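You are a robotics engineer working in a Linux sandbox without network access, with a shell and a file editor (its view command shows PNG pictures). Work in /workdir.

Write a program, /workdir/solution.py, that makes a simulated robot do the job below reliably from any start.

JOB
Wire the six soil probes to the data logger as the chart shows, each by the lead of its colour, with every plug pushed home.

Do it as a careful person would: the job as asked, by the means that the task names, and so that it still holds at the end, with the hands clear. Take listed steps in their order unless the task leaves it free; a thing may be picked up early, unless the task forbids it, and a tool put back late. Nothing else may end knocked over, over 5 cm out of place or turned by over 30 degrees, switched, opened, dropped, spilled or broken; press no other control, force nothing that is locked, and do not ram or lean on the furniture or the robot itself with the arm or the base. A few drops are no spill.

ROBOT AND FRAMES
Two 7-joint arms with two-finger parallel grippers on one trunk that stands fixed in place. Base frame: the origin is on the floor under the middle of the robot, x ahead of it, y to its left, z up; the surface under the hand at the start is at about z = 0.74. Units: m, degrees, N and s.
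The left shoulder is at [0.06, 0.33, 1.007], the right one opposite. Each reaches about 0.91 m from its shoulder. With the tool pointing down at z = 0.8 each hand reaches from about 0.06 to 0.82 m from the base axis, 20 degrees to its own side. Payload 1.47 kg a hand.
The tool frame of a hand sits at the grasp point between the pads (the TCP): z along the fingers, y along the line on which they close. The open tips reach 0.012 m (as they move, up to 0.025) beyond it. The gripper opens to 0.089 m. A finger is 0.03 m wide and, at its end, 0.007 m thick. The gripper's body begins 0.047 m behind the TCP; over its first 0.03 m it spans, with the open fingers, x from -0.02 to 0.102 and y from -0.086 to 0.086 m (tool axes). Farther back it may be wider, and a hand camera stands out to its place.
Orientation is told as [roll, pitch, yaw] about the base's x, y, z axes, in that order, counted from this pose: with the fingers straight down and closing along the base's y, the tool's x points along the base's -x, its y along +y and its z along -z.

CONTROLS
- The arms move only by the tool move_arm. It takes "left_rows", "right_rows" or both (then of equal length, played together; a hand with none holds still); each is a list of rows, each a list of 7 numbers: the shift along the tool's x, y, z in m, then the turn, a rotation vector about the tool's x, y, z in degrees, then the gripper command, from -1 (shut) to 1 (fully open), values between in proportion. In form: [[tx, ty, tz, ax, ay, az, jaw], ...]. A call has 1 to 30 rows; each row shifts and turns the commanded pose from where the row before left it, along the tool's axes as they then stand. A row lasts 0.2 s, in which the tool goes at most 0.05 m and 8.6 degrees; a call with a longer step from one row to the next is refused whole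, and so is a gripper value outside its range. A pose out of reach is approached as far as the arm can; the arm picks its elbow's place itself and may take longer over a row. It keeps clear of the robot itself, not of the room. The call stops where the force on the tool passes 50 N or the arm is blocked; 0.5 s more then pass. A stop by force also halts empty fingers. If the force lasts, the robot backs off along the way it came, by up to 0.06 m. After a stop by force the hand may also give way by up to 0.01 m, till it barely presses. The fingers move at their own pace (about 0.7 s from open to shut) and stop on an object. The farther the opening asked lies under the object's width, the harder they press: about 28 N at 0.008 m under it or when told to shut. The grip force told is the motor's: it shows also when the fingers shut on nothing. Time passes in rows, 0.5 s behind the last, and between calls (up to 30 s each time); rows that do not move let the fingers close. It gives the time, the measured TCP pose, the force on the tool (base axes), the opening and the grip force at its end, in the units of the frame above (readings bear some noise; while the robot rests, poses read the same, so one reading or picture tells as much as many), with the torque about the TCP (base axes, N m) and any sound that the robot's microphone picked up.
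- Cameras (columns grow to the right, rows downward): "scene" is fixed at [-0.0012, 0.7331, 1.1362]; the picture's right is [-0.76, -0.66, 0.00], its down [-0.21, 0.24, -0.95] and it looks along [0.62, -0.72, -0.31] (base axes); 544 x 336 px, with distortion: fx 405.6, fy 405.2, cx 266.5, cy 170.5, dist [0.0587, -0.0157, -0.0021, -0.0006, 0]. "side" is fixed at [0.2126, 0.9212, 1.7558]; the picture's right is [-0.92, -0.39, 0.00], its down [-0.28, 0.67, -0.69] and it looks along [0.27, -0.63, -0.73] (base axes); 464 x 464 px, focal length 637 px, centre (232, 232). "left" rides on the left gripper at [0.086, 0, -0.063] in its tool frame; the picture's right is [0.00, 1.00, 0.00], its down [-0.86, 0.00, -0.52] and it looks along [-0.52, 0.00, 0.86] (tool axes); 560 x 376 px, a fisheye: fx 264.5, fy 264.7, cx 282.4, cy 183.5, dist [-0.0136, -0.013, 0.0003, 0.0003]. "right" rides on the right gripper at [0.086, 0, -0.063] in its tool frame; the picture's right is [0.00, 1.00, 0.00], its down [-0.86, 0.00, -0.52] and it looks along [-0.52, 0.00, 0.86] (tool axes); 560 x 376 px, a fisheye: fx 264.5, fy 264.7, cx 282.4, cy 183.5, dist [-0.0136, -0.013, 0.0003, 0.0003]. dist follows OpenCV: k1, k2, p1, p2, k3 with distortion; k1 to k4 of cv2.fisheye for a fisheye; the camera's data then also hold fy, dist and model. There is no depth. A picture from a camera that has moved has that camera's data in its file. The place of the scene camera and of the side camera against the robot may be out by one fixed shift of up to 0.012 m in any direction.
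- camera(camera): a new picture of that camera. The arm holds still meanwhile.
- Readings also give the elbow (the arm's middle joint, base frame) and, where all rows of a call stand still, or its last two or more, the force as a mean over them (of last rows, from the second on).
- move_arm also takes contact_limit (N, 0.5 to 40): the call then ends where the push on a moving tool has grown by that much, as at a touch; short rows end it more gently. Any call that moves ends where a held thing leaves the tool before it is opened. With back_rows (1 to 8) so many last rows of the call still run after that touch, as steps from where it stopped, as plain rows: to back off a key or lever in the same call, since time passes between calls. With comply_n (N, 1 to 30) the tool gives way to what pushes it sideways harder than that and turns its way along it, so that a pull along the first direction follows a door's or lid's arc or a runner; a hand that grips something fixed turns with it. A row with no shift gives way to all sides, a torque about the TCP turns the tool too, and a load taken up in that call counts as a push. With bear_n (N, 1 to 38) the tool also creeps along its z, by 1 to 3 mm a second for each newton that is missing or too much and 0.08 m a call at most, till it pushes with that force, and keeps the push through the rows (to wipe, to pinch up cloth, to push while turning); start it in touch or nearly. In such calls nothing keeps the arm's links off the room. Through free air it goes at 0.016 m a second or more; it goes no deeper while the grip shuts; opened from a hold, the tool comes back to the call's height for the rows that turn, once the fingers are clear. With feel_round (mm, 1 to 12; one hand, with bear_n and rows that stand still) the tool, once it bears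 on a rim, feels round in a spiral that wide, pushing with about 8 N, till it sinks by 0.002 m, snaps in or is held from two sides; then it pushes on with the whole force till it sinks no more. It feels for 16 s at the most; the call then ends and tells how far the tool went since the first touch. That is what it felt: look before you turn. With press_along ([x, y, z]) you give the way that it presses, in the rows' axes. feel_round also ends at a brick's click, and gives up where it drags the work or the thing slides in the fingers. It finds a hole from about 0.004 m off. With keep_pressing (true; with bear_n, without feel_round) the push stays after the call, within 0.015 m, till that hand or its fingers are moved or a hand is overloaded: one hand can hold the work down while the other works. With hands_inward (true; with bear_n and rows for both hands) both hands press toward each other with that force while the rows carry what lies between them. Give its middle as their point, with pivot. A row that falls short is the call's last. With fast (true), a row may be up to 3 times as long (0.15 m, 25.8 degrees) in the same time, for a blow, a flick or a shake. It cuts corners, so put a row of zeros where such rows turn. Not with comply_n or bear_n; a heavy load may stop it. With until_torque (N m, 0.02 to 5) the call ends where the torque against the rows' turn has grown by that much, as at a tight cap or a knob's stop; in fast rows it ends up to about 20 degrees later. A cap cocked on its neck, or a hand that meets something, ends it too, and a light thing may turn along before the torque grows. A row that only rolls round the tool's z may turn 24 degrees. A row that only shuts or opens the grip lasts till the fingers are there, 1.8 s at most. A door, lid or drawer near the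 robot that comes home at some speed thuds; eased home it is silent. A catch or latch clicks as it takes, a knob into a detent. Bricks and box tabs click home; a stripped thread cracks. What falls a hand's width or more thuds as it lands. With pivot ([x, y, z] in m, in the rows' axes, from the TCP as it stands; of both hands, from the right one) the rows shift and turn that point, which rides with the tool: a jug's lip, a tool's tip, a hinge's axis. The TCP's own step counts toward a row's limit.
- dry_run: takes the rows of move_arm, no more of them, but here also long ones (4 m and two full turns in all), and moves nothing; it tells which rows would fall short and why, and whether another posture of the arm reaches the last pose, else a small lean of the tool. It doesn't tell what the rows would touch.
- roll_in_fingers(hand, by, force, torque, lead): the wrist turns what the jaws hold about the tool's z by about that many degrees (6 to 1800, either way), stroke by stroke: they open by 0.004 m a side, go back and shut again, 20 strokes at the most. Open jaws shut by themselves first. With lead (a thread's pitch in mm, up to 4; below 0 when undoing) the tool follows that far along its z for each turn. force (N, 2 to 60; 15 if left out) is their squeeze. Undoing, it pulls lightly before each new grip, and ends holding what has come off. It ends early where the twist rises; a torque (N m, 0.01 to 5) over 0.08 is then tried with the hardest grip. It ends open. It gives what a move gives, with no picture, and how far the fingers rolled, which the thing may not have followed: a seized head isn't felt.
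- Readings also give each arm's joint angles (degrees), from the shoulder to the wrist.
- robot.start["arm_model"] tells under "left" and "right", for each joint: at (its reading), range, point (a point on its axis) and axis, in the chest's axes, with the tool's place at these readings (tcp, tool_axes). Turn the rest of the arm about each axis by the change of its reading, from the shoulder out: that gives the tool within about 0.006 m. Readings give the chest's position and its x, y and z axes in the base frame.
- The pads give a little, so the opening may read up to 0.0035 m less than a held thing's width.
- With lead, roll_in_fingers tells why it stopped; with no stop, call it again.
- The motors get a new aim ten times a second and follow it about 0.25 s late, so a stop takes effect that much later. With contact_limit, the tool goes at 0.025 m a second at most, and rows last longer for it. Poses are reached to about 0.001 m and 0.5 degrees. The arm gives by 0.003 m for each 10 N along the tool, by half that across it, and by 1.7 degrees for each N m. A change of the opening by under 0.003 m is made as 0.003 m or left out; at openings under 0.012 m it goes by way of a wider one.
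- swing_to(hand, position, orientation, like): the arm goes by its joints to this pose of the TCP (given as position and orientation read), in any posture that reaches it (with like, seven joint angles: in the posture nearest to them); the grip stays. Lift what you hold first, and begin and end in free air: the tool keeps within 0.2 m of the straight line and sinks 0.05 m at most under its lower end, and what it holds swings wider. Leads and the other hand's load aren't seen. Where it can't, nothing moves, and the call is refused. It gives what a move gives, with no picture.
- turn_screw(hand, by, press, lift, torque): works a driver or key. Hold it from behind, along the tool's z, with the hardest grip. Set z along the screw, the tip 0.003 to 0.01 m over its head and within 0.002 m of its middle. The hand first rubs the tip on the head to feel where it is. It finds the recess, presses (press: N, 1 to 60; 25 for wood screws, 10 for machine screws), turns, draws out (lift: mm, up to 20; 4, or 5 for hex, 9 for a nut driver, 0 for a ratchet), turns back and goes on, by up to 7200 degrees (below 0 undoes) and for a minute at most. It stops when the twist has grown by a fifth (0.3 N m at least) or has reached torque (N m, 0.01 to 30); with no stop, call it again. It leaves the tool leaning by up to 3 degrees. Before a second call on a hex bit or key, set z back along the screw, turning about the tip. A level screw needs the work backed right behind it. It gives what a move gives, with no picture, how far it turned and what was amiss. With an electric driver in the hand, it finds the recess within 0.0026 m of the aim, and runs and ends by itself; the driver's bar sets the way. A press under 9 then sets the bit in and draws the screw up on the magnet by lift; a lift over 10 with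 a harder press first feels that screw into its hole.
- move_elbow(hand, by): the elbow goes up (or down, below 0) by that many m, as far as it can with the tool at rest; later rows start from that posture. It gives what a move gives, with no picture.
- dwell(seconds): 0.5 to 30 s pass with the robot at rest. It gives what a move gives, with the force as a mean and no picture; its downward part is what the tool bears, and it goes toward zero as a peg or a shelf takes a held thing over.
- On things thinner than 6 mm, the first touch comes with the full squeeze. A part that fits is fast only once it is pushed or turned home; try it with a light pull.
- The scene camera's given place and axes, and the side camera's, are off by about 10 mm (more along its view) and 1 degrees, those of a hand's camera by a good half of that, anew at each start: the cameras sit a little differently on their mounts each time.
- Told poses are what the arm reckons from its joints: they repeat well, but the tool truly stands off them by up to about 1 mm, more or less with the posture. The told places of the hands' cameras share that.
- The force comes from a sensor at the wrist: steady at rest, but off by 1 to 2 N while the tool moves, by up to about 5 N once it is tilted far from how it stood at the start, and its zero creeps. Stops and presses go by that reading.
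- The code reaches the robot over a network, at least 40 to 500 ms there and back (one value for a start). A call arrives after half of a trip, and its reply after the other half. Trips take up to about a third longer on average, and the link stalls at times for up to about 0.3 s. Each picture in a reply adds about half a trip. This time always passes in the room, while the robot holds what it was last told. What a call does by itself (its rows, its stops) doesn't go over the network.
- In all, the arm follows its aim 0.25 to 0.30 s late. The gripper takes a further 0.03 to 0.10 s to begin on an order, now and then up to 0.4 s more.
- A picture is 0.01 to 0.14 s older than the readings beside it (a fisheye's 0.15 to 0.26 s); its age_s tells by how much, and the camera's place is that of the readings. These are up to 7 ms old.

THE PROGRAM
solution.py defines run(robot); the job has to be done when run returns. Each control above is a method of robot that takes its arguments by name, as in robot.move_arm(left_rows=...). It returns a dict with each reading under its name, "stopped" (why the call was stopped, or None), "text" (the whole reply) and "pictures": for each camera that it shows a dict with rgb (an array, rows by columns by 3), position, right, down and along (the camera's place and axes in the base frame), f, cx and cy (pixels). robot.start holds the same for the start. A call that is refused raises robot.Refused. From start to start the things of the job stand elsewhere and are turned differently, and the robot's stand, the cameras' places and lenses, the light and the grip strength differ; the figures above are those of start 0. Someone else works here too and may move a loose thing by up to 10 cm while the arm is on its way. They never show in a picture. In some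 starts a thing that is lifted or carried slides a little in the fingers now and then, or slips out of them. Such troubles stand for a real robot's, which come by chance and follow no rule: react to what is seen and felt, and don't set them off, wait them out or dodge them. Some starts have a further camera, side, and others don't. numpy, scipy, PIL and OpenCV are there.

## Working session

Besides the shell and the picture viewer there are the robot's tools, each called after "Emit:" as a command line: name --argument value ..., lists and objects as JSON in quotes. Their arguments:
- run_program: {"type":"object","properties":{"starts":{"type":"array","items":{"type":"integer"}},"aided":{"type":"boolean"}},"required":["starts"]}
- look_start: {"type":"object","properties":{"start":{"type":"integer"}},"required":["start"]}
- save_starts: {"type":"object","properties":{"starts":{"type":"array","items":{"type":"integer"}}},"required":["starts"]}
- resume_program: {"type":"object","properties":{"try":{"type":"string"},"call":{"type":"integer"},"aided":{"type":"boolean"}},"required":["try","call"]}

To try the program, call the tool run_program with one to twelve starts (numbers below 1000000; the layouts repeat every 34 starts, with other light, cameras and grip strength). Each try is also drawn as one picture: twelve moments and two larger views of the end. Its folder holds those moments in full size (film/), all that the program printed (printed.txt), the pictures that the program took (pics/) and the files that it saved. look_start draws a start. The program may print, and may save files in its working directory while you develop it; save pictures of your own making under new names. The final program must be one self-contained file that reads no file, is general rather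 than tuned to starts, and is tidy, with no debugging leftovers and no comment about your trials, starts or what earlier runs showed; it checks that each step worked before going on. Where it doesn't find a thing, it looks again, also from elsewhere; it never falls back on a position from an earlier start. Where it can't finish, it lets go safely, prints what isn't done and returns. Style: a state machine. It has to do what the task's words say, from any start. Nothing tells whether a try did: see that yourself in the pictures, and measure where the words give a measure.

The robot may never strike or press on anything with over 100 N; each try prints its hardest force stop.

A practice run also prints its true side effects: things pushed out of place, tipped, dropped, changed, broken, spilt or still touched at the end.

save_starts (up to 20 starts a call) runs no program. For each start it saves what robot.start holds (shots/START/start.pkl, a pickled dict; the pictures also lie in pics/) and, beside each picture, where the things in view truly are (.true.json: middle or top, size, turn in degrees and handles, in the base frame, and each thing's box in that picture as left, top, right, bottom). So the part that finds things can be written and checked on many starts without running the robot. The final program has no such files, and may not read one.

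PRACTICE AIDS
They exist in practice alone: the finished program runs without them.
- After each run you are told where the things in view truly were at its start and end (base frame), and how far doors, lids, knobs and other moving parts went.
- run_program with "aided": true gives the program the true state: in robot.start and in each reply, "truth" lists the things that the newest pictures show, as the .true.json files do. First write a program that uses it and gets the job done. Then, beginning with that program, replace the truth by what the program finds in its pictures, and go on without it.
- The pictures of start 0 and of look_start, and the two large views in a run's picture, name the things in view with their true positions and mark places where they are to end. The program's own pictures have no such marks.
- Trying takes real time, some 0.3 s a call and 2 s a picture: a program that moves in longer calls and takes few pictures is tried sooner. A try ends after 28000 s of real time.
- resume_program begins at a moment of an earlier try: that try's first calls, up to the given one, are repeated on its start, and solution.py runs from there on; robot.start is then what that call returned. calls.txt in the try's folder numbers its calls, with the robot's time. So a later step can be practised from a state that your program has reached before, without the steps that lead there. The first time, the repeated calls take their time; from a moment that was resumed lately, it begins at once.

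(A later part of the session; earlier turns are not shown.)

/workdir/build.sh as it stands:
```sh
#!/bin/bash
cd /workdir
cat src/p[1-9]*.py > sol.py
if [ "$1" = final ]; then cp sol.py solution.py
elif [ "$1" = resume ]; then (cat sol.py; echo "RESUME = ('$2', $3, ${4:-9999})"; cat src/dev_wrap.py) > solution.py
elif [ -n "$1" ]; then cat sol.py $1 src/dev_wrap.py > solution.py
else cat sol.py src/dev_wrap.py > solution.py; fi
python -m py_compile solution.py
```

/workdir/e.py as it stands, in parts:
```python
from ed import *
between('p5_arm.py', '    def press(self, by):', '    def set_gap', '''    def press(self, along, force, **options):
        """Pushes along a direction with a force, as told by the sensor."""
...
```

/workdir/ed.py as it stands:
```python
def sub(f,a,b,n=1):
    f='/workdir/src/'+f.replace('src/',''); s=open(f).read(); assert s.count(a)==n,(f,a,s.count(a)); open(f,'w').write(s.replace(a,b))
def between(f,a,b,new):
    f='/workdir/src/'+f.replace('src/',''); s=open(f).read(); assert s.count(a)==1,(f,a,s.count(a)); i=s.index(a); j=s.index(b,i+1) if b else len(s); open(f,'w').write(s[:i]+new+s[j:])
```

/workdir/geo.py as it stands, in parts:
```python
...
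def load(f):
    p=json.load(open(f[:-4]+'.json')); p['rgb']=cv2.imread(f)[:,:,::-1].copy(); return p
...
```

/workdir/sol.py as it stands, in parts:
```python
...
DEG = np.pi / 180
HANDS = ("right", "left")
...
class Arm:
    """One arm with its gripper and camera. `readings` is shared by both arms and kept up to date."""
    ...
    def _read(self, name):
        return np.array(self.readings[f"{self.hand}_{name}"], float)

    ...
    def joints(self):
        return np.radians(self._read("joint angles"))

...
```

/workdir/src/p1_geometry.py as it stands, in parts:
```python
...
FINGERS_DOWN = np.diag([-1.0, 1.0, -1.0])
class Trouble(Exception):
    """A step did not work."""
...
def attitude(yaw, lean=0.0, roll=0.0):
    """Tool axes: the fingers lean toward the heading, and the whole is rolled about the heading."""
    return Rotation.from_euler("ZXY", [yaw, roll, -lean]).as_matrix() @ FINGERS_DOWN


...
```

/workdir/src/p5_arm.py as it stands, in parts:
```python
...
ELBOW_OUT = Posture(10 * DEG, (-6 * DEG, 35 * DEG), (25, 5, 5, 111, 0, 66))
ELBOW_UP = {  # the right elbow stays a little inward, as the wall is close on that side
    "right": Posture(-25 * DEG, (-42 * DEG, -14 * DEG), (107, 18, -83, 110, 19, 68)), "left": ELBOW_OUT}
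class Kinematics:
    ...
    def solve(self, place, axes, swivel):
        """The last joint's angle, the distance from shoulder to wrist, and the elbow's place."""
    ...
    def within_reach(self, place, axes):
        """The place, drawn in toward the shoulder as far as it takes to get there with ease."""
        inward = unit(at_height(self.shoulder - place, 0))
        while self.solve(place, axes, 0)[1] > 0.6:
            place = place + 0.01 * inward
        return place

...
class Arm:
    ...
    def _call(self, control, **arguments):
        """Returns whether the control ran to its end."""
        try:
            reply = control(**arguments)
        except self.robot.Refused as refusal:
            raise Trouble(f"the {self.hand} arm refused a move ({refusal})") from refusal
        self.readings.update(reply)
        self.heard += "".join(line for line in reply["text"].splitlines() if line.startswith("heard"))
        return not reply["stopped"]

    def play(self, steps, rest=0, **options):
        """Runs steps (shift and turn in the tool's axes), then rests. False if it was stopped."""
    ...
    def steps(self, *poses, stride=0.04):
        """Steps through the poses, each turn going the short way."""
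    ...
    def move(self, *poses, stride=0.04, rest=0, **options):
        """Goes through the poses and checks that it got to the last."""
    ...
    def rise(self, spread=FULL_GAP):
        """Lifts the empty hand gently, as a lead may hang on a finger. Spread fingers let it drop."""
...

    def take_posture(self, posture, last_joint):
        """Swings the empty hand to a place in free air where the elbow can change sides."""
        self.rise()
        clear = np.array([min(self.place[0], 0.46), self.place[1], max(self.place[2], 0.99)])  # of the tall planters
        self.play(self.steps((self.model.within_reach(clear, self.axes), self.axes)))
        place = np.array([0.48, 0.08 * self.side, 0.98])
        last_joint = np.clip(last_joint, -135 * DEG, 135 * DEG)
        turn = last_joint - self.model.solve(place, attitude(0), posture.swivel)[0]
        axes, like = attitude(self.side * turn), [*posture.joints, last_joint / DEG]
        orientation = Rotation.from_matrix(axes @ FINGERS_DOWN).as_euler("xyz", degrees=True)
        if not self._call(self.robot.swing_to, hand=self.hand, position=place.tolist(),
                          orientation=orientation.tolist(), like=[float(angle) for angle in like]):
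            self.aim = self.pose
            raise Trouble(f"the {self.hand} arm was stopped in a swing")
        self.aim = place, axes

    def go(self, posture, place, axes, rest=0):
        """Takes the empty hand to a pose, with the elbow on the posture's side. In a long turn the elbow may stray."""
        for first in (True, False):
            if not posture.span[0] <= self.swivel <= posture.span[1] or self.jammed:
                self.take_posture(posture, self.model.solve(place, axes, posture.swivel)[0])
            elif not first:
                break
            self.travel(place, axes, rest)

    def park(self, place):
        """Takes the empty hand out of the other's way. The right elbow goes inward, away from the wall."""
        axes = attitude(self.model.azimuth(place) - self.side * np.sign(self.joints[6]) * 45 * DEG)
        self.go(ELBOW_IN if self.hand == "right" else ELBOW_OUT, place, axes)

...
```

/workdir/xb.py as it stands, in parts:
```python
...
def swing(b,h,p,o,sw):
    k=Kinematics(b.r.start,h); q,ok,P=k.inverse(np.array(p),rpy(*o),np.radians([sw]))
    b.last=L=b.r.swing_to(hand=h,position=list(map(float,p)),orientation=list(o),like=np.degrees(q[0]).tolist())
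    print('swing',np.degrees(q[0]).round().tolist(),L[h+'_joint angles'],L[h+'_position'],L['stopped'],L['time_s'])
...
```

```bash
cd /workdir && cat src/p6*.py
```

```text
# ---------------------------------------------------------------- what is where, and what to do next

GRIP_GAP = 0.022
CARRY_HEIGHT = 0.09
FINGER_DEPTH = 0.0245
FINGER_TIPS = np.array([[x, y * side, FINGER_DEPTH] for x in np.linspace(-0.016, 0.016, 9)
                        for y in (0.011, 0.0145, 0.018) for side in (1, -1)])
GRIPPER_SECTIONS = np.array([  # tool z, least and greatest x, half width
    [0.0245, -0.016, 0.016, 0.018], [0.011, -0.016, 0.016, 0.025], [-0.018, -0.016, 0.016, 0.027],
    [-0.032, -0.014, 0.014, 0.044], [-0.043, -0.007, 0.007, 0.062], [-0.05, -0.007, 0.007, 0.062],
    [-0.045, -0.024, 0.024, 0.048], [-0.065, -0.026, 0.026, 0.053], [-0.085, -0.028, 0.028, 0.05],
    [-0.105, -0.03, 0.03, 0.049], [-0.085, -0.055, -0.03, 0.018], [-0.05, 0.075, 0.108, 0.016]])
OPEN_HULL, HOLDING_HULL, SHUT_HULL = (
    np.array([[x, y * (half - closing * (high < 0.02 and z > -0.06)), z] for z, low, high, half in GRIPPER_SECTIONS
              for x in np.linspace(low, high, 3) for y in np.linspace(-1, 1, 5)])
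    for closing in (0, GRIP_GAP / 2 - BARREL_RADIUS, GRIP_GAP / 2))
STANDOFF = 0.02
LEAST_CLEARANCE = 0.005
RAKE_ROLL, RAKE_STROKE = 38 * DEG, 0.045
HOLD_APART = 0.14  # between the socket and the fingers that hold the logger down
RELAY_COST, RAKE_COST = 0.15, 0.25  # over that of the easiest way straight into a socket


@dataclass(frozen=True)
class Grip:
    """The fingers' lean and roll in degrees, and the barrel's place from the pads' middle in millimetres."""
    lean: int
    roll: int
    ahead: int
    aside: int = 0

    @property
    def on_lead(self):
        return self.ahead > 40

    @property
    def gaps(self):
        """Between what the gripper reads when it has this part of the plug, and nothing else."""
        if self.on_lead or self.ahead < -25:
            return 0.002, 0.0045
        return (0.005, 0.0105) if self.ahead > 25 else (0.009, 0.0138)


# A firm grip lets the barrel's front stand out, so that it can be pushed home.
# A slight one, also on the boot, the pin or the lead, serves to lay the plug elsewhere.
FIRM_GRIPS = [Grip(lean, roll, 9) for lean, roll in ((3, 0), (7, 0), (3, 7), (3, -7), (7, 7), (7, -7), (12, 0))]
SLIGHT_GRIPS = [Grip(0, roll, ahead) for roll in (0, 7, -7, 12, -12, 16, -16, 20, -20)
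                for ahead in (9, -5, 18, -16, 32, -32, 51, 69, 87, 105) if abs(roll) <= 12 or abs(ahead) < 20]


@dataclass(frozen=True)
class Twist:
    """The hand's roll at a socket, and how far it swings to either side while it pushes, in degrees."""
    roll: int
    swing: int


TWISTS = [Twist(roll, swing) for roll in (0, 7, -7, 14, -14, 20, -20, 26, -26) for swing in (12, 9, 6)]
WIDEST_ROLL = {"logger": 32, "planter": 26}


def first_hold(socket, lean):
    """A plug in the hand's frame, when it was taken from the table."""
    return Plug(socket.colour, np.array([0.009, 0, -0.0225]), 0.0, -lean * DEG)


def second_hold(socket, lean):
    """A plug in the hand's frame, when it was taken as it stuck in its socket."""
    return Plug(socket.colour, np.array([0.0105, 0, -0.018]), 0.0, -lean * DEG)


def hand_frame(axes):
    """The tool's axes named like the base's: x toward the held plug's pin, z up."""
    return axes @ FINGERS_DOWN


def fingertips(place, axes):
    return place + FINGER_DEPTH * axes[:, 2]


def hull_at(place, axes, hull=OPEN_HULL):
    return place + hull @ axes.T


def parking(side, middle):
    """Where the hand of this side waits while the other one works round the middle."""
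    return np.array([0.33, np.clip(middle[1] + 0.4 * side, -0.38, 0.56), 0.97])


@dataclass
class Route:
    """A way to take a plug into a socket. With a spot, or with a stroke of the shut fingers that rakes it
    away from a box, it only gets the plug to a better place on the table."""
    arm: Arm
    posture: Posture
    plug: Plug
    pose: tuple  # of the hand, down at the plug
    cost: float
    grip: Grip = None
    socket: Socket = None
    twist: Twist = None
    spot: Plug = None
    stroke: np.ndarray = None


def cheapest(routes):
    return min((route for route in routes if route is not None), key=lambda route: route.cost, default=None)


class Bench:
    """The boxes, the sockets and the loose plugs as last seen, and the routes that they allow."""

    def __init__(self, arms, boxes, sockets):
        self.arms, self.boxes, self.sockets = arms, boxes, sockets
        self.table_z = np.mean([box.middle[2] for box in boxes]) - SOCKET_HEIGHT
        self.loose = {colour: [] for colour in HUES}
        self.points = table_grid(boxes)
        self.room = np.zeros(self.points.shape[:2])
        self.front = boxes[LOGGER].middle[0]  # a plug that lies nearer to the robot is close to the table's edge
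        self.all_stances = [(arm, posture) for arm in arms.values() for posture in (ELBOW_UP[arm.hand], ELBOW_IN)]
        self.stance = None  # the arm at work and its posture
        self.attempts = Counter()  # by colour, since its last plug went home
        self.missed_places = []  # where the fingers failed to get a plug
        self.used_spots = []
        self.known_twists = {}
        self.missed_sockets = []  # where a plug failed to go in, and with which stance

    def place_box(self, number, box):
        self.boxes[number], self.known_twists = box, {}

    def place_of(self, socket):
        return self.boxes[socket.box].sockets[socket.number]

    def seated(self, socket):
        """The plug as it stands when it is home in the socket."""
        box = self.boxes[socket.box]
        return Plug(socket.colour, self.place_of(socket) - BARREL_HALF * box.inward, box.yaw)

    def stuck(self, view, socket):
        """The plug that the view shows in the socket, home or not. None if there is none."""
        guess = self.seated(socket).moved(np.array([-0.004, 0, 0, 0, 0]))
        plug = fit_plug([view], guess, np.array([0.01, 0.0003, 0.00005, 0.03, 0.02]))
        return plug if plug.score > 0.65 else None

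    def is_bare(self, view, socket):
        """Whether the view shows the socket with no plug in it."""
        return (self.stuck(view, socket) is None
                and find_mark(view, self.boxes[socket.box], self.place_of(socket), 0.002) is not None)

    def resting(self, plug):
        """A loose plug as it can lie: flat on the table, unless it was clearly seen to lie on something."""
        rise = plug.rise if abs(plug.rise) > 4 * DEG else 0.0
        lowest = self.table_z + BARREL_RADIUS + BARREL_HALF * abs(np.sin(rise))
        return replace(plug, middle=at_height(plug.middle, max(plug.middle[2], lowest)), rise=rise)

    def empty(self, colour):
        return [socket for socket in self.sockets if socket.colour == colour and not socket.done]

    def wanted(self, colour):
        """The best seen loose plugs of a colour, as many as it has empty sockets."""
        return self.loose[colour][:len(self.empty(colour))]

    def filled(self, box):
        return [socket.number for socket in self.sockets if socket.box == box and socket.done]

    def box_distance(self, points):
        return np.min([box.distance(points) for box in self.boxes], 0)

    def update(self, view):
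        """Notes the plugs and the free room that the view shows. Returns the plugs."""
        points, visible = self.points, open_table(view, self.points, self.boxes)
        rays = unit(points - view.place)
        for socket in self.sockets:
            if socket.done:
                visible &= sum(self.seated(socket).outline(view.place, rays, 0.001)) < 0.1
        maps = {name: image * visible for name, image in colour_maps(view, points, MAP_STEP).items()}
        found = [plug for plug in distinct([plug for colour in HUES for plug in find_plugs(maps, points, colour)])
                 if self.empty(plug.colour)]
        bare = visible & (sum(maps.values()) < 0.6) & (np.log(view.sample(points).max(2) + 6) > view.grey.max() - 1)
        for plug in found:
            bare &= norm(points - plug.tip) > 0.003
        bare = cv2.morphologyEx(bare.astype(np.uint8), cv2.MORPH_CLOSE, np.ones((2, 2), np.uint8))
        self.room = cv2.distanceTransform(bare, cv2.DIST_L2, 3) * MAP_STEP
        for colour, plugs in self.loose.items():
            plugs = [replace(plug, score=0.98 * plug.score) for plug in plugs
                     if self.room.flat[norm(points - plug.middle).argmin()] < 0.003]
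            self.loose[colour] = distinct(plugs + [plug for plug in found if plug.colour == colour])[:2]
        return found

    def forget(self, plug):
        self.loose[plug.colour] = [other for other in self.loose[plug.colour]
                                   if norm(other.middle - plug.middle) > PLUG_SPACING]

    def note(self, plug):
        self.forget(plug)
        self.loose[plug.colour].insert(0, plug)

    def neighbours(self, plug):
        return [other for colour in HUES for other in self.wanted(colour)
                if PLUG_SPACING < norm(other.middle - plug.middle) < 0.06]

    # ------------------------------------------------------------ poses of the hand

    def grip_pose(self, plug, grip):
        """The pose round a lying plug in which the fingers just touch the table."""
        part, yaw = plug.part(-grip.ahead / 1000)
        axes = attitude(yaw, grip.lean * DEG + plug.rise * (grip.lean > 0), grip.roll * DEG)
        line = part + axes[:, 1] * grip.aside / 1000
        return line + axes[:, 2] * (self.table_z - (FINGER_TIPS @ axes[2]).min() - line[2]) / axes[2, 2], axes

    def socket_pose(self, socket, held, roll, depth):
        """The pose that puts the tip of a held plug this deep into the socket."""
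        box = self.boxes[socket.box]
        axes = attitude(box.yaw, -held.rise, roll * DEG)
        return self.place_of(socket) + depth * box.inward - hand_frame(axes) @ held.tip, axes

    def clearance(self, place, axes, hull=OPEN_HULL):
        """How far the gripper stays from the boxes and from the plugs in them."""
        hull = hull_at(place, axes, hull)
        return min([self.box_distance(hull).min()]
                   + [self.seated(socket).distance(hull).min() - 0.001 for socket in self.sockets if socket.done])

    def finger_room(self, plug, grip):
        """How far the fingers stay from this plug and from its neighbours when they come down round it."""
        place, axes = self.grip_pose(plug, grip)
        tips = place + FINGER_TIPS @ axes.T
        tips += np.outer(plug.middle[2] - tips[:, 2], axes[:, 2] / axes[2, 2])
        return min(other.distance(tips).min() for other in [plug, *self.neighbours(plug)])

    def last_joint(self, arm, posture, place, axes):
        """The last joint's angle at a pose, or None where the arm can't well get there."""
        angle, stretch, elbow = arm.model.solve(place, axes, posture.swivel)
        middle = self.boxes[LOGGER].middle
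        apart = min(norm((point - parking(-arm.side, middle))[:2]) for point in (place, place + 0.08 * axes[:, 0]))
        if 0.24 < stretch < 0.627 and -158 * DEG < angle < 165 * DEG and apart > 0.19 and elbow[1] > middle[1] - 0.42:
            return angle
        return None

    def joins(self, route, goal):
        """Whether the arm gets from the plug to a pose, turning the hand the short way."""
        joints = [self.last_joint(route.arm, route.posture, *pose) for pose in (route.pose, goal)]
        return None not in joints and route.arm.model.whole_turns(route.pose, joints[0], goal, joints[1]) == 0

    # ------------------------------------------------------------ routes

    def stances(self, plug, pose, cost, **details):
        """A route for each arm and posture that reaches the pose."""
        cost += sum(0.2 * ramp(norm(fingertips(*pose) - place), 0.03, 0.005) for place in self.missed_places)
        return [Route(*stance, plug, pose, cost + 0.008 * (stance != self.stance), **details)
                for stance in self.all_stances if self.last_joint(*stance, *pose) is not None]

    def takes(self, plug, grips):
        """The ways to take hold of a plug, the cheapest first."""
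        takes = []
        for grip in grips:
            tightness = {aside: 40 * max(0, 0.002 - self.finger_room(plug, replace(grip, aside=aside))) + 0.002 * abs(aside)
                         for aside in ((0, 2, -2, 4, -4, 6, -6) if self.neighbours(plug) else (0,))}
            grip = replace(grip, aside=min(tightness, key=tightness.get))
            pose = self.grip_pose(plug, grip)
            if self.clearance(*pose) > LEAST_CLEARANCE:
                cost = (0.002 * (grip.lean + abs(grip.roll) + abs(grip.ahead - 9)) + tightness[grip.aside]
                        + (1.5 if grip.on_lead else 0.4) * plug.clutter[np.abs(PLUG_SPAN + grip.ahead) < 20].max())
                takes += self.stances(plug, pose, cost, grip=grip)
        return sorted(takes, key=lambda take: take.cost)

    def strain(self, arm, posture, socket, held, twist):
        """A cost for how near the arm gets to its limits as it twists the plug home. None if it passes them."""
        home, *swung = (self.socket_pose(socket, held, twist.roll + side * twist.swing, PIN_LENGTH + 0.006)
                        for side in (0, 1, -1))
        if self.last_joint(arm, posture, *home) is None:
            return None
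        angle, stretch = np.abs([arm.model.solve(*pose, posture.swivel)[:2] for pose in swung]).max(0)
        if stretch > 0.638 or angle > 170 * DEG:
            return None
        return max(0, angle / DEG - 150) / 1000 + max(0, stretch - 0.62)

    def twists(self, socket):
        """The twists for which the boxes and their plugs leave room at a socket, as (cost, lean, twist).

        The cheapest comes first, and costs nothing. A small swing takes more force, which tells most at a box's ends.
        """
        key, box, options = (socket.box, socket.number), self.boxes[socket.box], []
        if key in self.known_twists:
            return self.known_twists[key]
        offset = norm(self.place_of(socket) - box.middle)
        around = [thing for thing in self.boxes + [self.seated(other) for other in self.sockets
                                                   if other.done and other is not socket]
                  if thing is not box and thing.distance(self.place_of(socket)) < 0.12]
        for lean, twist in product({grip.lean for grip in FIRM_GRIPS}, TWISTS):
            rolls = twist.roll - twist.swing, twist.roll + twist.swing
            before, home, beyond = (
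                np.vstack([hull_at(*self.socket_pose(socket, first_hold(socket, lean), roll, depth), HOLDING_HULL)
                           for roll in rolls]) for depth in (-STANDOFF, PIN_LENGTH, PIN_LENGTH + 0.004))
            room = min((thing.distance(np.vstack([before, beyond])).min() for thing in around), default=1)
            if room > 0.002 and box.distance(home).min() > LEAST_CLEARANCE:
                cost = (0.002 * abs(twist.roll) + (0.01 + 0.15 * offset) * (12 - twist.swing) + 8 * max(0, 0.012 - room)
                        + 0.02 * max(0, abs(twist.roll) + twist.swing - WIDEST_ROLL[box.kind]))
                options.append((cost, lean, twist))
        options.sort(key=lambda option: option[0])
        options = list(dropwhile(lambda option: all(
            self.strain(*stance, socket, first_hold(socket, option[1]), option[2]) is None
            for stance in self.all_stances), options))
        self.known_twists[key] = [(cost - options[0][0], lean, twist) for cost, lean, twist in options]
        return self.known_twists[key]

    def into_socket(self, take, socket):
        """The take as a route to the socket, if the arm gets there with room to twist the plug. Else None."""
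        held = take.plug.seen_from(take.pose[0], hand_frame(take.pose[1]))
        for cost, _, twist in [option for option in self.twists(socket) if option[1] == take.grip.lean][:9]:
            strain = self.strain(take.arm, take.posture, socket, held, twist)
            if strain is not None and self.joins(take, self.socket_pose(socket, held, twist.roll, PIN_LENGTH)):
                cost += strain + 0.06 * self.missed_sockets.count((socket, take.arm, take.posture))
                return replace(take, socket=socket, twist=twist, cost=take.cost + cost)
        return None

    def direct_route(self, plug, socket):
        best = None
        for take in self.takes(plug, FIRM_GRIPS):
            if best is None or take.cost < best.cost:
                best = cheapest([best, self.into_socket(take, socket)])
        return best

    def spots(self, plug):
        """Places and headings in which the plug could be laid down, the handiest first."""
        points, room = self.points[::16, ::16].reshape(-1, 3), self.room[::16, ::16].ravel()
        usable = (self.box_distance(points) > 0.085) & (points[:, 0] > self.front) & (room > 0.006)
        for other in self.sockets:
            if other.colour == plug.colour and other.done:
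                usable &= norm(points - self.place_of(other)) < 0.42
        for other in [other for other in self.used_spots if other.colour == plug.colour][-3:]:
            usable &= norm(points - other.middle) > 0.05
        spots = [(abs(norm(point - plug.middle) - 0.04) + 0.04 * abs(turn) + 8 * max(0, 0.032 - free),
                  Plug(plug.colour, point, wrap(plug.yaw + turn), score=1.0))
                 for point, free in zip(points[usable], room[usable]) for turn in np.arange(-150, 151, 30) * DEG]
        return [spot for _, spot in sorted(spots, key=lambda entry: entry[0])[:500]]

    def relay_route(self, takes, socket):
        """A route by one of the best takes to a free spot from which the plug can go straight to the socket."""
        takes = [take for take in takes if take.cost < takes[0].cost + 0.03][:6]
        for spot in self.spots(takes[0].plug) if takes else ():
            poses = ((take, self.grip_pose(spot, take.grip)) for take in takes)
            take = next((take for take, pose in poses if self.joins(take, pose) and self.clearance(*pose) > 0.01), None)
            spring = np.clip(0.6 * wrap(takes[0].plug.yaw - spot.yaw), -0.5, 0.5)  # the lead turns the plug back
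            onward = (self.direct_route(replace(spot, yaw=spot.yaw + turn), socket)
                      for turn in (min(spring, -0.2), max(spring, 0.2)))
            if take and all(route and route.cost < RELAY_COST for route in onward):
                return replace(take, socket=socket, spot=spot, cost=take.cost + RELAY_COST)
        return None

    def rake_route(self, plug, socket):
        """A route that brings the shut fingers down between a box and a plug close to it, or its lead."""
        targets = [(plug.middle, 0.015, 0)] + [(plug.tail[i], 0.006, TAIL_STEP * i) for i in range(2, len(plug.tail), 2)]
        routes = []
        for target, margin, distance in targets if self.box_distance(plug.middle) < 0.06 else ():
            box = min(self.boxes, key=lambda box: box.distance(target))
            stroke = -(RAKE_STROKE + 0.6 * distance) * box.inward
            for side in (1, -1):
                axes = attitude(box.yaw + side * np.pi / 2, 0, -side * RAKE_ROLL)
                place = at_height(target + margin * box.inward, self.table_z) - axes @ [0, side * 0.007, FINGER_DEPTH]
                room = min(self.clearance(place + lift * UP, axes, SHUT_HULL) for lift in (0, 0.018))
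                if room > LEAST_CLEARANCE:
                    place = place + min(room - LEAST_CLEARANCE, 0.005) * box.inward
                    routes += self.stances(plug, (place, axes), RAKE_COST + 0.3 * distance, socket=socket, stroke=stroke)
        return cheapest(route for route in routes if self.joins(route, (route.pose[0] + route.stroke, route.pose[1])))

    def route(self, plug, socket):
        """The cheapest route for the plug, or None."""
        direct = self.direct_route(plug, socket)
        if direct and direct.cost < RELAY_COST:
            return direct
        return cheapest([direct, self.relay_route(self.takes(plug, SLIGHT_GRIPS), socket), self.rake_route(plug, socket)])

    def push_route(self, arm, socket):
        """A route by which this arm takes the plug that sticks in a socket, to push it on. Or None."""
        grip = FIRM_GRIPS[0]
        pose = self.socket_pose(socket, second_hold(socket, grip.lean), 0, PIN_LENGTH)
        takes = [Route(arm, posture, self.seated(socket), pose, cost, grip)
                 for posture, cost in ((ELBOW_UP[arm.hand], 0), (ELBOW_OUT, 0.01), (ELBOW_IN, 0.03))]
        return cheapest(self.into_socket(take, socket) for take in takes)

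    def holding_pose(self, arm, route):
        """The pose in which this arm's fingertips stand on the logger, clear of the hand on the route."""
        socket, box = route.socket, self.boxes[LOGGER]
        roll = arm.side * (10 + max(0, -arm.side * route.twist.roll))
        tips = (self.place_of(socket) - arm.side * HOLD_APART * box.across + 0.035 * box.inward
                + (box.SHAPES[box.kind][4] - SOCKET_HEIGHT) * UP)
        for lean in range(10, 60, 3):
            axes = attitude(arm.model.azimuth(tips) + np.pi, -lean * DEG, roll * DEG)
            place = tips - FINGER_DEPTH * axes[:, 2]
            if arm.model.solve(place, axes, ELBOW_UP[arm.hand].swivel)[1] < 0.61:
                break
        return place, axes

    def carry_path(self, start, goal):
        """Poses that take a held plug from one pose to another, low over the table and round the boxes."""
        poses = [(at_height(start[0], max(start[0][2], self.table_z + 0.055)), start[1])]
        for place, axes in poses_between(start, goal, 7):
            place = at_height(place, self.table_z + CARRY_HEIGHT)
            while self.box_distance(place) < 0.085 or self.clearance(place, axes) < 0.01:
                place = place - 0.005 * self.boxes[LOGGER].inward
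            poses.append((place, axes))
        return poses + [goal]

    # ------------------------------------------------------------ the order of the work

    def exposure(self, plug):
        """How badly the plug is placed for waiting: close to a box, or close to the table's edge."""
        return ramp(self.box_distance(plug.middle), 0.08, 0.04) + ramp(plug.middle[0] - self.front, 0.03, -0.04)

    def covering(self, socket, plug):
        """How likely a lead in this socket is to lie over the plug. It runs out in a V toward its other socket."""
        start, inward = self.place_of(socket), self.boxes[socket.box].inward
        bend = np.mean([self.place_of(other) for other in self.sockets if other.colour == socket.colour], 0) - 0.24 * inward
        course = np.vstack([np.linspace(start, start - 0.07 * inward, 5), np.linspace(start - 0.07 * inward, bend, 12)])
        return ramp(norm((course - plug.middle)[:, :2]).min(), 0.06, 0.02) * (1 + self.exposure(plug))

    def next_route(self):
        """The route to take next, or None.

        The planters come first: no hand can hold them, and a lead that is fast at one end can't be pushed off
        the table. Then comes what is badly placed, easy to get, and would lie least over the plugs that wait.
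        """
        moves = []
        for colour in HUES:
            plugs, sockets = self.wanted(colour), self.empty(colour)
            effort = [[min(getattr(self.direct_route(plug, socket), "cost", 1), RELAY_COST) for socket in sockets]
                      for plug in plugs]
            for i, j in np.ndindex(len(plugs), len(sockets)):
                plug, socket = plugs[i], sockets[j]
                rivals = [(other, its_socket) for name in HUES if name != colour for other in self.wanted(name)
                          for its_socket in self.empty(name)[:1]]
                moves.append((0.5 * len(sockets) * (socket.box == LOGGER) - 0.15 * self.exposure(plug)
                              + 0.1 * sum(self.covering(socket, other) - self.covering(its_socket, plug) / len(sockets)
                                          for other, its_socket in rivals)
                              + 0.5 * (effort[i][j] + (effort[1 - i][1 - j] if len(plugs) > 1 else 0))
                              + 0.02 * self.attempts[colour], plug, socket))
        best, best_rank = None, np.inf
        for rank, plug, socket in sorted(moves, key=lambda move: move[0]):
            route = self.route(plug, socket) if rank < best_rank else None
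            if route and rank + max(0, route.cost - RAKE_COST) < best_rank:
                best, best_rank = route, rank + max(0, route.cost - RAKE_COST)
        return best
```

```bash
cd /workdir && head -30 runs/075_start63/printed.txt | cut -c1-260; head -12 runs/075_start63/calls.txt | cut -c1-300; cat src/dev_wrap.py
```

```text
ay there; nothing moved)
SURVEY: the left arm refused a move (it found no way there; nothing moved)
SURVEY: the left arm refused a move (it found no way there; nothing moved)
SURVEY: the left arm refused a move (it found no way there; nothing moved)
SURVEY: the left arm refused a move (it found no way there; nothing moved)
FINISH: the left arm refused a move (it found no way there; nothing moved)
 1 not done 85 calls 18 s
1 0.9 s move_arm
2 1.9 s move_arm
3 3.0 s move_arm
4 4.0 s move_arm
5 5.0 s move_arm
6 6.0 s move_arm
7 7.1 s move_arm
8 8.1 s move_arm
9 9.1 s move_arm
10 10.2 s move_arm
11 11.2 s move_arm
12 12.2 s move_arm


# DEV ONLY
import pickle as _pickle, time as _time, contextlib as _ctx, traceback as _tb, sys as _sys
class _Logged:
    def __init__(s, robot):
        s._r = robot; s.start = robot.start; s.Refused = robot.Refused; s.log = []; s._keep('start', {}, robot.start)
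    def _keep(s, name, k, r):
        c = dict(r); c['pictures'] = {h: {a: (cv2.imencode('.png', np.ascontiguousarray(b))[1] if a == 'rgb' else b) for a, b in p.items()} for h, p in (r.get('pictures') or {}).items() if h in HANDS}
        s.log.append((name, k, c))
    def __getattr__(s, name):
        f = getattr(s._r, name)
        def call(**k):
            try: r = f(**k)
            except s._r.Refused as e:
                s.log.append((name, k, str(e))); print(f'  #{len(s.log)-1} {name} REFUSED {e}'); raise
            s._keep(name, k, r); n = len(s.log) - 1
            h = k.get('hand') or ('left' if 'left_rows' in k else 'right')
            if name == 'camera': print(f'  #{n} camera {k["camera"]}')
            elif name == 'dry_run': print(f'  #{n} dry', r['text'][:300].replace('\n', ' | '))
            else:
                extra = [l[:60] for l in r['text'].split('\n') if not l.startswith(('left_', 'right_', 'chest', 'time_s')) and 'joints allow' not in l]
                print(f'  #{n} {name[:5]} {h[0]} {len(k.get(h+"_rows", []))}', r[h+'_position'], r[h+'_orientation'], 'q', np.round(r[h+'_joint angles']).astype(int).tolist(), 'F', r[h+'_contact_force'], 'gap', r[h+'_finger_gap'], 't', r['time_s'], '>> ' + ' | '.join(extra) if extra else '')
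            return r
        return call
import os as _os, zlib as _zlib, io as _io
class _P(_pickle.Pickler):
    def persistent_id(s, o):
        if isinstance(o, _Logged): return 'robot'
        if isinstance(o, dict) and 'left_position' in o: return 'readings'
        if isinstance(o, np.ndarray) and o.dtype == float and o.ndim == 3 and o.shape[1] > 200: return ('points', o[0, 0].copy(), o.shape)
        if isinstance(o, State): return ('state', o.name)
        if isinstance(o, type) and o.__module__ == Job.__module__: return ('class', o.__name__)
class _U(_pickle.Unpickler):
    def persistent_load(s, p):
        if p == 'robot': return s.robot
        if p == 'readings': return s.readings
        if p[0] == 'state': return State[p[1]]
        if p[0] == 'class': return globals()[p[1]]
        return grid(p[1], heading(0), heading(np.pi / 2), np.arange(p[2][1]) * MAP_STEP, np.arange(p[2][0]) * MAP_STEP)
def _snap(job, state):
    _os.makedirs('snap', exist_ok=True); b = _io.BytesIO(); _P(b).dump((job, state, list((k, v) for k, v in job.arm.readings.items() if k != 'pictures')))
    open(f'snap/{len(job.arm.robot.log) - 1}.pkl', 'wb').write(_zlib.compress(b.getvalue(), 1))
def _unsnap(robot, run, call):
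    u = _U(_io.BytesIO(_zlib.decompress(open(f'/workdir/runs/{run}/snap/{call}.pkl', 'rb').read()))); u.robot = robot; u.readings = {}
    job, state, items = u.load(); u.readings.update(items)
    b = job.bench; job.__dict__.setdefault('logger_slides', False); job.__dict__.setdefault('retries', 0); job.__dict__.setdefault('pokes', list(POKES))
    for a in job.arms.values(): a.__dict__.setdefault('jammed', False); a.__dict__.setdefault('free_force', np.zeros(3))
    if b and not hasattr(b, 'all_stances'):
        b.all_stances = [(arm, posture) for arm in b.arms.values() for posture in (ELBOW_UP[arm.hand], ELBOW_IN)]; b.known_twists = {}
        for p in [*sum(b.loose.values(), []), *([job.route.plug, job.route.spot] if job.route else [])]:
            if p is not None: p.clutter = np.r_[np.zeros(len(PLUG_SPAN) - len(p.clutter)), p.clutter]
    return job, state
_step = Job.step
def _logged_step(s, state):
    r = s.route; t = _time.process_time(); np.set_printoptions(precision=4, suppress=True, linewidth=200)
    d = ''
    if state.name in ('LOOK', 'GRIP', 'RAKE') and r:
        p = r.plug; d = f"{p.colour} {p.middle} yaw {p.yaw/DEG:.0f} sc {p.score:.2f} c {r.cost:.2f} > {r.socket.box}.{r.socket.number} {r.arm.hand} sw {r.posture.swivel/DEG:.0f} grip {r.grip and tuple(vars(r.grip).values())} roll {r.twist and str(r.twist.roll)+'/'+str(r.twist.swing)}" + ('' if r.spot is None else f" spot {r.spot.middle} {r.spot.yaw/DEG:.0f}")
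    if state.name == 'PLAN': d = ' '.join(f'[{b.middle[0]:.4f} {b.middle[1]:.4f} {b.middle[2]:.4f} {b.yaw/DEG:.1f}]' for b in s.bench.boxes)
    print(' ==', state.name, d, f'(cpu {t:.0f})')
    global _job; _job = s
    _snap(s, state)
    return _step(s, state)
Job.step = _logged_step
_caught, _twist, _stuck, _track = Job.pin_is_caught, Arm.twist, Bench.stuck, Job.track
def _pin(s):
    global _job; _job = s
    d, b, o = s.depth(), s.arm.force, np.copysign(1, s.offset) * s.box.across; r = _caught(s); f = s.arm.force
    print('  depth', d, (f - b) @ o, (f - s.unloaded[0]) @ o, (s.unloaded[0] - f) @ s.box.inward); return r
def _tw(s, point, along, force, *a):
    _twist(s, point, along, force, *a); j = _job
    print('  push', force, j.depth() * 1000, (s.force - j.unloaded[0]) @ np.column_stack([j.box.inward, j.box.across, UP]))
def _st(s, view, socket):
    p = _stuck(s, view, socket); print('  seen', socket.box, socket.number, p and f'{1000 * (p.middle - s.seated(socket).middle) @ s.boxes[socket.box].inward:.1f} {p.score:.2f}'); return p
def _tr(s, n):
    global _job; _job = s
    r = _track(s, n); print('  moved', r[0]); return r
Job.pin_is_caught, Arm.twist, Bench.stuck, Job.track = _pin, _tw, _st, _tr
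_run = run
if 'RESUME' in globals():
    def _run(robot):
        job, state = _unsnap(robot, *RESUME[:2]); robot.log += [robot.log[0]] * RESUME[1]; n = 0
        while state is not State.END and n < RESUME[2]: state = job.step(state); n += 1
def run(robot):
    r = _Logged(robot); t = _time.time()
    with open('out.txt', 'w', buffering=1) as f, _ctx.redirect_stdout(f):
        try: _run(r)
        except Exception: _tb.print_exc(file=f)
    _pickle.dump(r.log, open('log.pkl', 'wb'))
    L = [l for l in open('out.txt') if not l.startswith(' ')]
    print(''.join(l for l in L if not l.startswith('Not done'))[-400:], sum(l.startswith('Not done') for l in L), 'not done', len(r.log), 'calls', round(_time.time() - t), 's')
```

```bash
cd /workdir && for s in 85 96 70 37 39 40 42 59 64 65 66; do echo "== $s $(grep -c swing_to runs/075_start$s/printed.txt) $(grep -c HOLD runs/075_start$s/printed.txt)"; grep -m3 -n "swing_to" runs/075_start$s/printed.txt | cut -c1-200; done; ls shots | head -50 | tr '\n' ' '
```

```text
== 85 0 0
== 96 0 0
== 70 0 0
== 37 0 0
== 39 0 0
== 40 0 0
== 42 0 0
== 59 0 0
== 64 0 0
== 65 0 0
== 66 0 0
0 1 10 11 12 13 14 15 16 17 18 19 2 20 21 22 23 24 25 26 27 28 29 3 30 31 32 33 34 35 36 4 5 6 68 69 7 70 8 9 
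```

```bash
cd /workdir && head -14 runs/075_start63/out.txt | cut -c1-260; for s in 85 96 70 37 39 40 42 59 64 65 66; do echo "== $s swings $(grep -c ' swing ' runs/075_start$s/out.txt) hold $(grep -c HOLD runs/075_start$s/out.txt) refused $(grep -c REFUSED runs/075_start$s/out.txt)"; sed -n 2,6p runs/075_start$s/out.txt | cut -c1-150 | grep -m2 ' l '; done
```

```text
 == SURVEY  (cpu 1)
  #1 move_ l 1 [0.3571, 0.2943, 1.1015] [0.0, 0.0, 0.0] q [70, -50, -37, 124, -27, 98, -140] F [0.0, 0.0, 0.1] gap 0.0889 t 0.9 
  #2 swing_to REFUSED it found no way there; nothing moved
SURVEY: the left arm refused a move (it found no way there; nothing moved)
 == RECOVER  (cpu 1)
 == SURVEY  (cpu 1)
  #3 move_ l 1 [0.3571, 0.2943, 1.1015] [0.0, 0.0, 0.0] q [70, -50, -37, 124, -27, 98, -140] F [0.0, 0.0, 0.1] gap 0.0889 t 1.9 
  #4 swing_to REFUSED it found no way there; nothing moved
SURVEY: the left arm refused a move (it found no way there; nothing moved)
 == RECOVER  (cpu 1)
 == SURVEY  (cpu 1)
  #5 move_ l 1 [0.3571, 0.2943, 1.1015] [0.0, 0.0, 0.0] q [70, -50, -37, 124, -27, 98, -140] F [0.0, 0.1, 0.1] gap 0.0889 t 3.0 
  #6 swing_to REFUSED it found no way there; nothing moved
SURVEY: the left arm refused a move (it found no way there; nothing moved)
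== 85 swings 21 hold 0 refused 0
  #1 move_ l 12 [0.3293, 0.4502, 0.9696] [0.3, 0.1, 69.1] q [17, -43, -34, 147, -23, 73, -113] F [0.2, -0.2, 0.3] gap 0.089 t 3.1 
== 96 swings 19 hold 0 refused 0
  #1 move_ l 1 [0.4032, 0.3501, 1.0673] [-0.1, -0.1, -0.1] q [-62, -40, 42, 124, 25, 88, 151] F [0.1, -0.1, 0.0] gap 0.0887 t 1.0 
  #2 swing l 0 [0.4804, 0.0798, 0.9796] [0.0, 0.2, -83.1] q [16, 3, 15, 111, -1, 66, 128] F [-0.1, -0.3, 0.0] gap 0.0887 t 3.9 
== 70 swings 23 hold 0 refused 0
  #1 move_ l 12 [0.3291, 0.4503, 0.9702] [0.0, -0.1, 69.2] q [30, -51, -43, 146, -33, 78, -103] F [-0.2, 0.1, 0.2] gap 0.0888 t 3.1 
  #2 move_ l 1 [0.3289, 0.4496, 0.9902] [0.0, -0.2, 69.0] q [30, -51, -41, 143, -31, 81, -104] F [0.1, -0.2, 0.1] gap 0.0888 t 4.0 
== 37 swings 19 hold 0 refused 0
  #1 move_ l 12 [0.329, 0.4504, 0.9699] [0.2, 0.1, 69.1] q [7, -40, -26, 147, -17, 71, -118] F [0.2, -0.3, -0.2] gap 0.089 t 3.3 
== 39 swings 27 hold 0 refused 0
  #1 move_ l 12 [0.3292, 0.4495, 0.9689] [0.1, 0.0, 69.0] q [6, -40, -26, 147, -17, 70, -119] F [-0.3, 0.2, 0.1] gap 0.0888 t 3.2 
== 40 swings 25 hold 0 refused 0
  #1 move_ l 12 [0.3291, 0.45, 0.9702] [-0.2, 0.1, 69.1] q [28, -49, -41, 146, -31, 77, -105] F [0.0, 0.0, 0.0] gap 0.0889 t 3.1 
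  #2 move_ l 1 [0.3286, 0.4494, 0.9898] [-0.1, 0.0, 69.0] q [28, -50, -39, 143, -29, 80, -106] F [0.4, 0.1, -0.5] gap 0.0889 t 4.0 
== 42 swings 22 hold 0 refused 0
  #1 move_ l 12 [0.3293, 0.4508, 0.9701] [0.1, 0.1, 69.1] q [24, -47, -38, 146, -28, 75, -108] F [-0.1, 0.2, 0.2] gap 0.0887 t 3.1 
  #2 move_ l 1 [0.3294, 0.4505, 0.9908] [0.1, -0.1, 68.9] q [24, -47, -37, 143, -27, 79, -109] F [-0.1, 0.2, -0.2] gap 0.0887 t 4.0 
== 59 swings 29 hold 0 refused 0
  #1 move_ l 12 [0.3298, 0.4502, 0.9697] [0.1, -0.1, 68.9] q [18, -44, -34, 147, -24, 73, -112] F [0.1, -0.2, 0.1] gap 0.0888 t 3.3 
== 64 swings 18 hold 0 refused 0
  #1 move_ l 2 [0.46, 0.3396, 1.0361] [0.0, -0.2, 0.0] q [85, -49, -60, 118, -41, 91, -145] F [-0.2, 0.1, -0.1] gap 0.0889 t 1.0 
  #2 swing l 0 [0.4803, 0.0796, 0.9798] [0.3, 0.1, 14.1] q [31, 4, 0, 111, 0, 66, -135] F [-0.1, 0.1, -0.2] gap 0.0889 t 3.4 
== 65 swings 20 hold 0 refused 0
  #1 move_ l 12 [0.3294, 0.4495, 0.97] [0.0, 0.3, 69.2] q [6, -39, -26, 147, -17, 70, -119] F [0.4, 0.1, -0.1] gap 0.0889 t 3.3 
== 66 swings 18 hold 0 refused 0
  #1 move_ l 12 [0.3294, 0.4507, 0.97] [-0.1, 0.0, 68.9] q [14, -42, -32, 147, -22, 72, -114] F [0.0, -0.2, 0.1] gap 0.0888 t 3.2 
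```

```bash
cd /workdir && cat > t_start.py <<'E'
import pickle, numpy as np, glob
from sol import *
class R: 
    def __init__(s, st): s.start = st
for n in range(34):
    st = pickle.load(open(f'shots/{n}/start.pkl','rb'))
    a = {h: Arm(R(st), h, dict(st)) for h in HANDS}
    print(n, *[(np.round(x.place,2).tolist(), round(x.swivel/DEG), np.round(x._read('elbow'),2).tolist(), round(x.joints[6]/DEG), round(x.joints[1]/DEG)) for x in a.values()])
E
python t_start.py
```

```text
0 ([0.46, -0.08, 1.04], 0, [0.1, -0.31, 1.3], -148, -2) ([0.37, 0.28, 1.08], 45, [0.02, 0.5, 1.25], -143, -45)
1 ([0.42, -0.19, 1.05], 30, [0.08, -0.45, 1.28], -138, -30) ([0.37, 0.11, 1.08], 5, [0.03, 0.37, 1.3], -143, -19)
2 ([0.44, -0.14, 1.03], 10, [0.08, -0.37, 1.3], -146, -15) ([0.4, 0.23, 1.09], 15, [0.01, 0.4, 1.29], -155, -26)
3 ([0.44, -0.15, 1.03], 20, [0.09, -0.4, 1.3], -141, -19) ([0.41, 0.22, 1.07], 25, [0.04, 0.44, 1.28], -146, -30)
4 ([0.46, -0.04, 1.03], 0, [0.12, -0.29, 1.3], -144, 3) ([0.4, 0.29, 1.04], 25, [0.0, 0.44, 1.28], -157, -32)
5 ([0.41, -0.21, 1.04], 35, [0.07, -0.47, 1.27], -138, -34) ([0.35, 0.18, 1.12], 20, [0.02, 0.44, 1.28], -139, -32)
6 ([0.43, -0.16, 1.06], 20, [0.09, -0.41, 1.29], -141, -22) ([0.37, 0.13, 1.09], 15, [0.05, 0.4, 1.29], -138, -24)
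7 ([0.36, -0.16, 1.1], 20, [0.03, -0.43, 1.28], -138, -30) ([0.42, 0.19, 1.04], 5, [0.03, 0.37, 1.3], -155, -19)
8 ([0.42, -0.19, 1.03], 30, [0.08, -0.45, 1.28], -139, -30) ([0.42, 0.19, 1.08], 20, [0.06, 0.41, 1.3], -147, -22)
9 ([0.37, -0.13, 1.11], 10, [0.04, -0.4, 1.3], -140, -23) ([0.35, 0.18, 1.1], 25, [0.03, 0.45, 1.28], -137, -33)
10 ([0.44, -0.16, 1.02], 10, [0.07, -0.38, 1.3], -147, -16) ([0.38, 0.26, 1.11], 40, [0.03, 0.48, 1.26], -144, -39)
11 ([0.36, -0.15, 1.12], 15, [0.04, -0.41, 1.29], -140, -25) ([0.39, 0.25, 1.11], 35, [0.04, 0.47, 1.27], -144, -36)
12 ([0.44, -0.15, 1.04], 20, [0.09, -0.4, 1.29], -141, -20) ([0.43, 0.18, 1.03], 5, [0.04, 0.36, 1.3], -154, -17)
13 ([0.46, -0.06, 1.05], 0, [0.11, -0.3, 1.3], -146, 1) ([0.37, 0.28, 1.12], 20, [-0.02, 0.41, 1.28], -159, -33)
14 ([0.35, -0.18, 1.11], 25, [0.02, -0.45, 1.28], -138, -33) ([0.43, 0.18, 1.05], 5, [0.04, 0.36, 1.3], -154, -16)
15 ([0.44, -0.16, 1.04], 20, [0.09, -0.41, 1.29], -141, -21) ([0.37, 0.13, 1.07], 15, [0.04, 0.41, 1.29], -138, -24)
16 ([0.44, -0.15, 1.02], 10, [0.08, -0.37, 1.3], -147, -14) ([0.39, 0.25, 1.11], 30, [0.03, 0.46, 1.27], -147, -35)
17 ([0.43, -0.18, 1.04], 15, [0.06, -0.4, 1.3], -146, -21) ([0.42, 0.2, 1.07], 15, [0.04, 0.4, 1.3], -150, -23)
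18 ([0.38, -0.09, 1.08], 5, [0.05, -0.36, 1.3], -141, -15) ([0.34, 0.2, 1.12], 30, [0.03, 0.47, 1.27], -136, -38)
19 ([0.36, -0.15, 1.1], 15, [0.03, -0.41, 1.29], -140, -26) ([0.37, 0.14, 1.12], 15, [0.04, 0.4, 1.29], -139, -23)
20 ([0.42, -0.2, 1.06], 30, [0.08, -0.46, 1.28], -139, -31) ([0.43, 0.18, 1.05], 5, [0.04, 0.36, 1.3], -154, -17)
21 ([0.38, -0.1, 1.1], 5, [0.05, -0.36, 1.3], -141, -16) ([0.4, 0.23, 1.06], 15, [0.01, 0.41, 1.29], -154, -27)
22 ([0.39, -0.06, 1.08], 0, [0.06, -0.33, 1.3], -141, -11) ([0.34, 0.2, 1.12], 30, [0.03, 0.47, 1.27], -136, -39)
23 ([0.38, -0.11, 1.12], 5, [0.04, -0.36, 1.3], -142, -16) ([0.4, 0.24, 1.06], 45, [0.07, 0.51, 1.25], -135, -43)
24 ([0.45, -0.09, 1.04], 0, [0.09, -0.31, 1.3], -149, -3) ([0.4, 0.22, 1.03], 15, [0.02, 0.41, 1.29], -152, -26)
25 ([0.44, -0.13, 1.04], 5, [0.08, -0.35, 1.3], -148, -11) ([0.37, 0.12, 1.09], 15, [0.05, 0.4, 1.3], -138, -23)
26 ([0.39, -0.06, 1.07], 0, [0.06, -0.33, 1.31], -141, -10) ([0.39, 0.26, 1.07], 25, [0.0, 0.44, 1.28], -152, -33)
27 ([0.43, -0.18, 1.03], 15, [0.06, -0.4, 1.3], -146, -21) ([0.45, 0.29, 1.02], 50, [0.1, 0.52, 1.23], -140, -45)
28 ([0.38, -0.09, 1.11], 5, [0.05, -0.35, 1.3], -141, -15) ([0.43, 0.32, 1.02], -30, [0.01, 0.21, 1.28], 162, -32)
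29 ([0.46, -0.05, 1.12], 0, [0.12, -0.29, 1.3], -144, 4) ([0.36, 0.29, 1.1], 50, [0.03, 0.52, 1.23], -140, -49)
30 ([0.5, -0.08, 1.11], 0, [0.14, -0.29, 1.29], -149, 6) ([0.46, 0.27, 1.1], 55, [0.12, 0.51, 1.24], -138, -44)
31 ([0.38, -0.11, 1.08], 10, [0.04, -0.38, 1.3], -140, -20) ([0.43, 0.17, 1.03], 15, [0.07, 0.4, 1.3], -146, -19)
32 ([0.43, -0.17, 1.08], 25, [0.09, -0.43, 1.29], -140, -26) ([0.38, 0.11, 1.07], 5, [0.04, 0.37, 1.3], -141, -18)
33 ([0.46, -0.05, 1.12], 0, [0.12, -0.29, 1.3], -144, 4) ([0.41, 0.34, 1.03], -40, [0.02, 0.18, 1.26], 152, -39)
```

```bash
cd /workdir && sed -n 1,40p src/p1_geometry.py && cat ed.py
```

```text
"""Wires six soil probes to a data logger as the chart behind the logger shows.

The hand cameras find the sockets, the chart and the plugs. A state machine then takes one plug
after the other from the table, feels it into its socket and pushes it home.
Lengths are in metres and angles in radians, unless they are said to be in degrees.
"""
from collections import Counter
from dataclasses import dataclass, field, replace
from enum import Enum, auto
from itertools import dropwhile, product

import cv2
import numpy as np
from scipy.ndimage import map_coordinates, maximum_filter
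from scipy.optimize import least_squares, linear_sum_assignment
from scipy.spatial.transform import Rotation
from scipy.special import expit

UP = np.array([0.0, 0.0, 1.0])
DEG = np.pi / 180
HANDS = ("right", "left")
FINGERS_DOWN = np.diag([-1.0, 1.0, -1.0])


class Trouble(Exception):
    """A step did not work."""


class Snag(Trouble):
    """The hand can't take what it holds any farther."""


# ---------------------------------------------------------------- geometry

def wrap(angle):
    return (angle + np.pi) % (2 * np.pi) - np.pi


def norm(v):
    return np.linalg.norm(v, axis=-1)
def sub(f,a,b,n=1):
    f='/workdir/src/'+f.replace('src/',''); s=open(f).read(); assert s.count(a)==n,(f,a,s.count(a)); open(f,'w').write(s.replace(a,b))
def between(f,a,b,new):
    f='/workdir/src/'+f.replace('src/',''); s=open(f).read(); assert s.count(a)==1,(f,a,s.count(a)); i=s.index(a); j=s.index(b,i+1) if b else len(s); open(f,'w').write(s[:i]+new+s[j:])
```

```bash
cd /workdir && cat > e1.py <<'E'
from ed import *
sub('p1_geometry.py','''from collections import Counter
''','''from collections import Counter
from contextlib import suppress
''')
sub('p1_geometry.py','''class Snag(Trouble):''','''class Refusal(Trouble):
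    """The robot would not make a move."""


class Snag(Trouble):''')
sub('p5_arm.py','raise Trouble(f"the {self.hand} arm refused','raise Refusal(f"the {self.hand} arm refused')
sub('p5_arm.py','''ELBOW_UP = {  #''','''ELBOW_ASIDE = replace(ELBOW_OUT, span=(-6 * DEG, 90 * DEG))
ELBOW_UP = {  #''')
between('p5_arm.py','    def take_posture(self','    def go(self','''    def swing(self, posture, place, last_joint):
        turn = last_joint - self.model.solve(place, attitude(0), posture.swivel)[0]
        axes, like = attitude(self.side * turn), [*posture.joints, last_joint / DEG]
        orientation = Rotation.from_matrix(axes @ FINGERS_DOWN).as_euler("xyz", degrees=True)
        if not self._call(self.robot.swing_to, hand=self.hand, position=place.tolist(),
                          orientation=orientation.tolist(), like=[float(angle) for angle in like]):
            self.aim = self.pose
            raise Trouble(f"the {self.hand} arm was stopped in a swing")
        self.aim = place, axes

    def take_posture(self, posture, last_joint):
        """Swings the empty hand to a place in free air where the elbow can change sides."""
        self.rise()
        clear = np.array([min(self.place[0], 0.46), self.place[1], max(self.place[2], 0.99)])  # of the tall planters
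        self.play(self.steps((self.model.within_reach(clear, self.axes), self.axes)))
        for aside in (0.08, 0.18, 0.26):
            with suppress(Refusal):  # the other hand is in the way
                place = np.array([0.48, aside * self.side, 0.98])
                return self.swing(posture, place, np.clip(last_joint, -135 * DEG, 135 * DEG))
        raise Trouble(f"the {self.hand} arm finds no way to bring its elbow round")

''')
sub('p5_arm.py','ELBOW_IN if self.hand == "right" else ELBOW_OUT, place','ELBOW_IN if self.hand == "right" else ELBOW_ASIDE, place')
E
python e1.py && ./build.sh && python t_names.py
```

```text
undefined set()
unknown attrs {'camera', 'swing_to', 'Refused', 'move_arm'}
unused set()
long []
```

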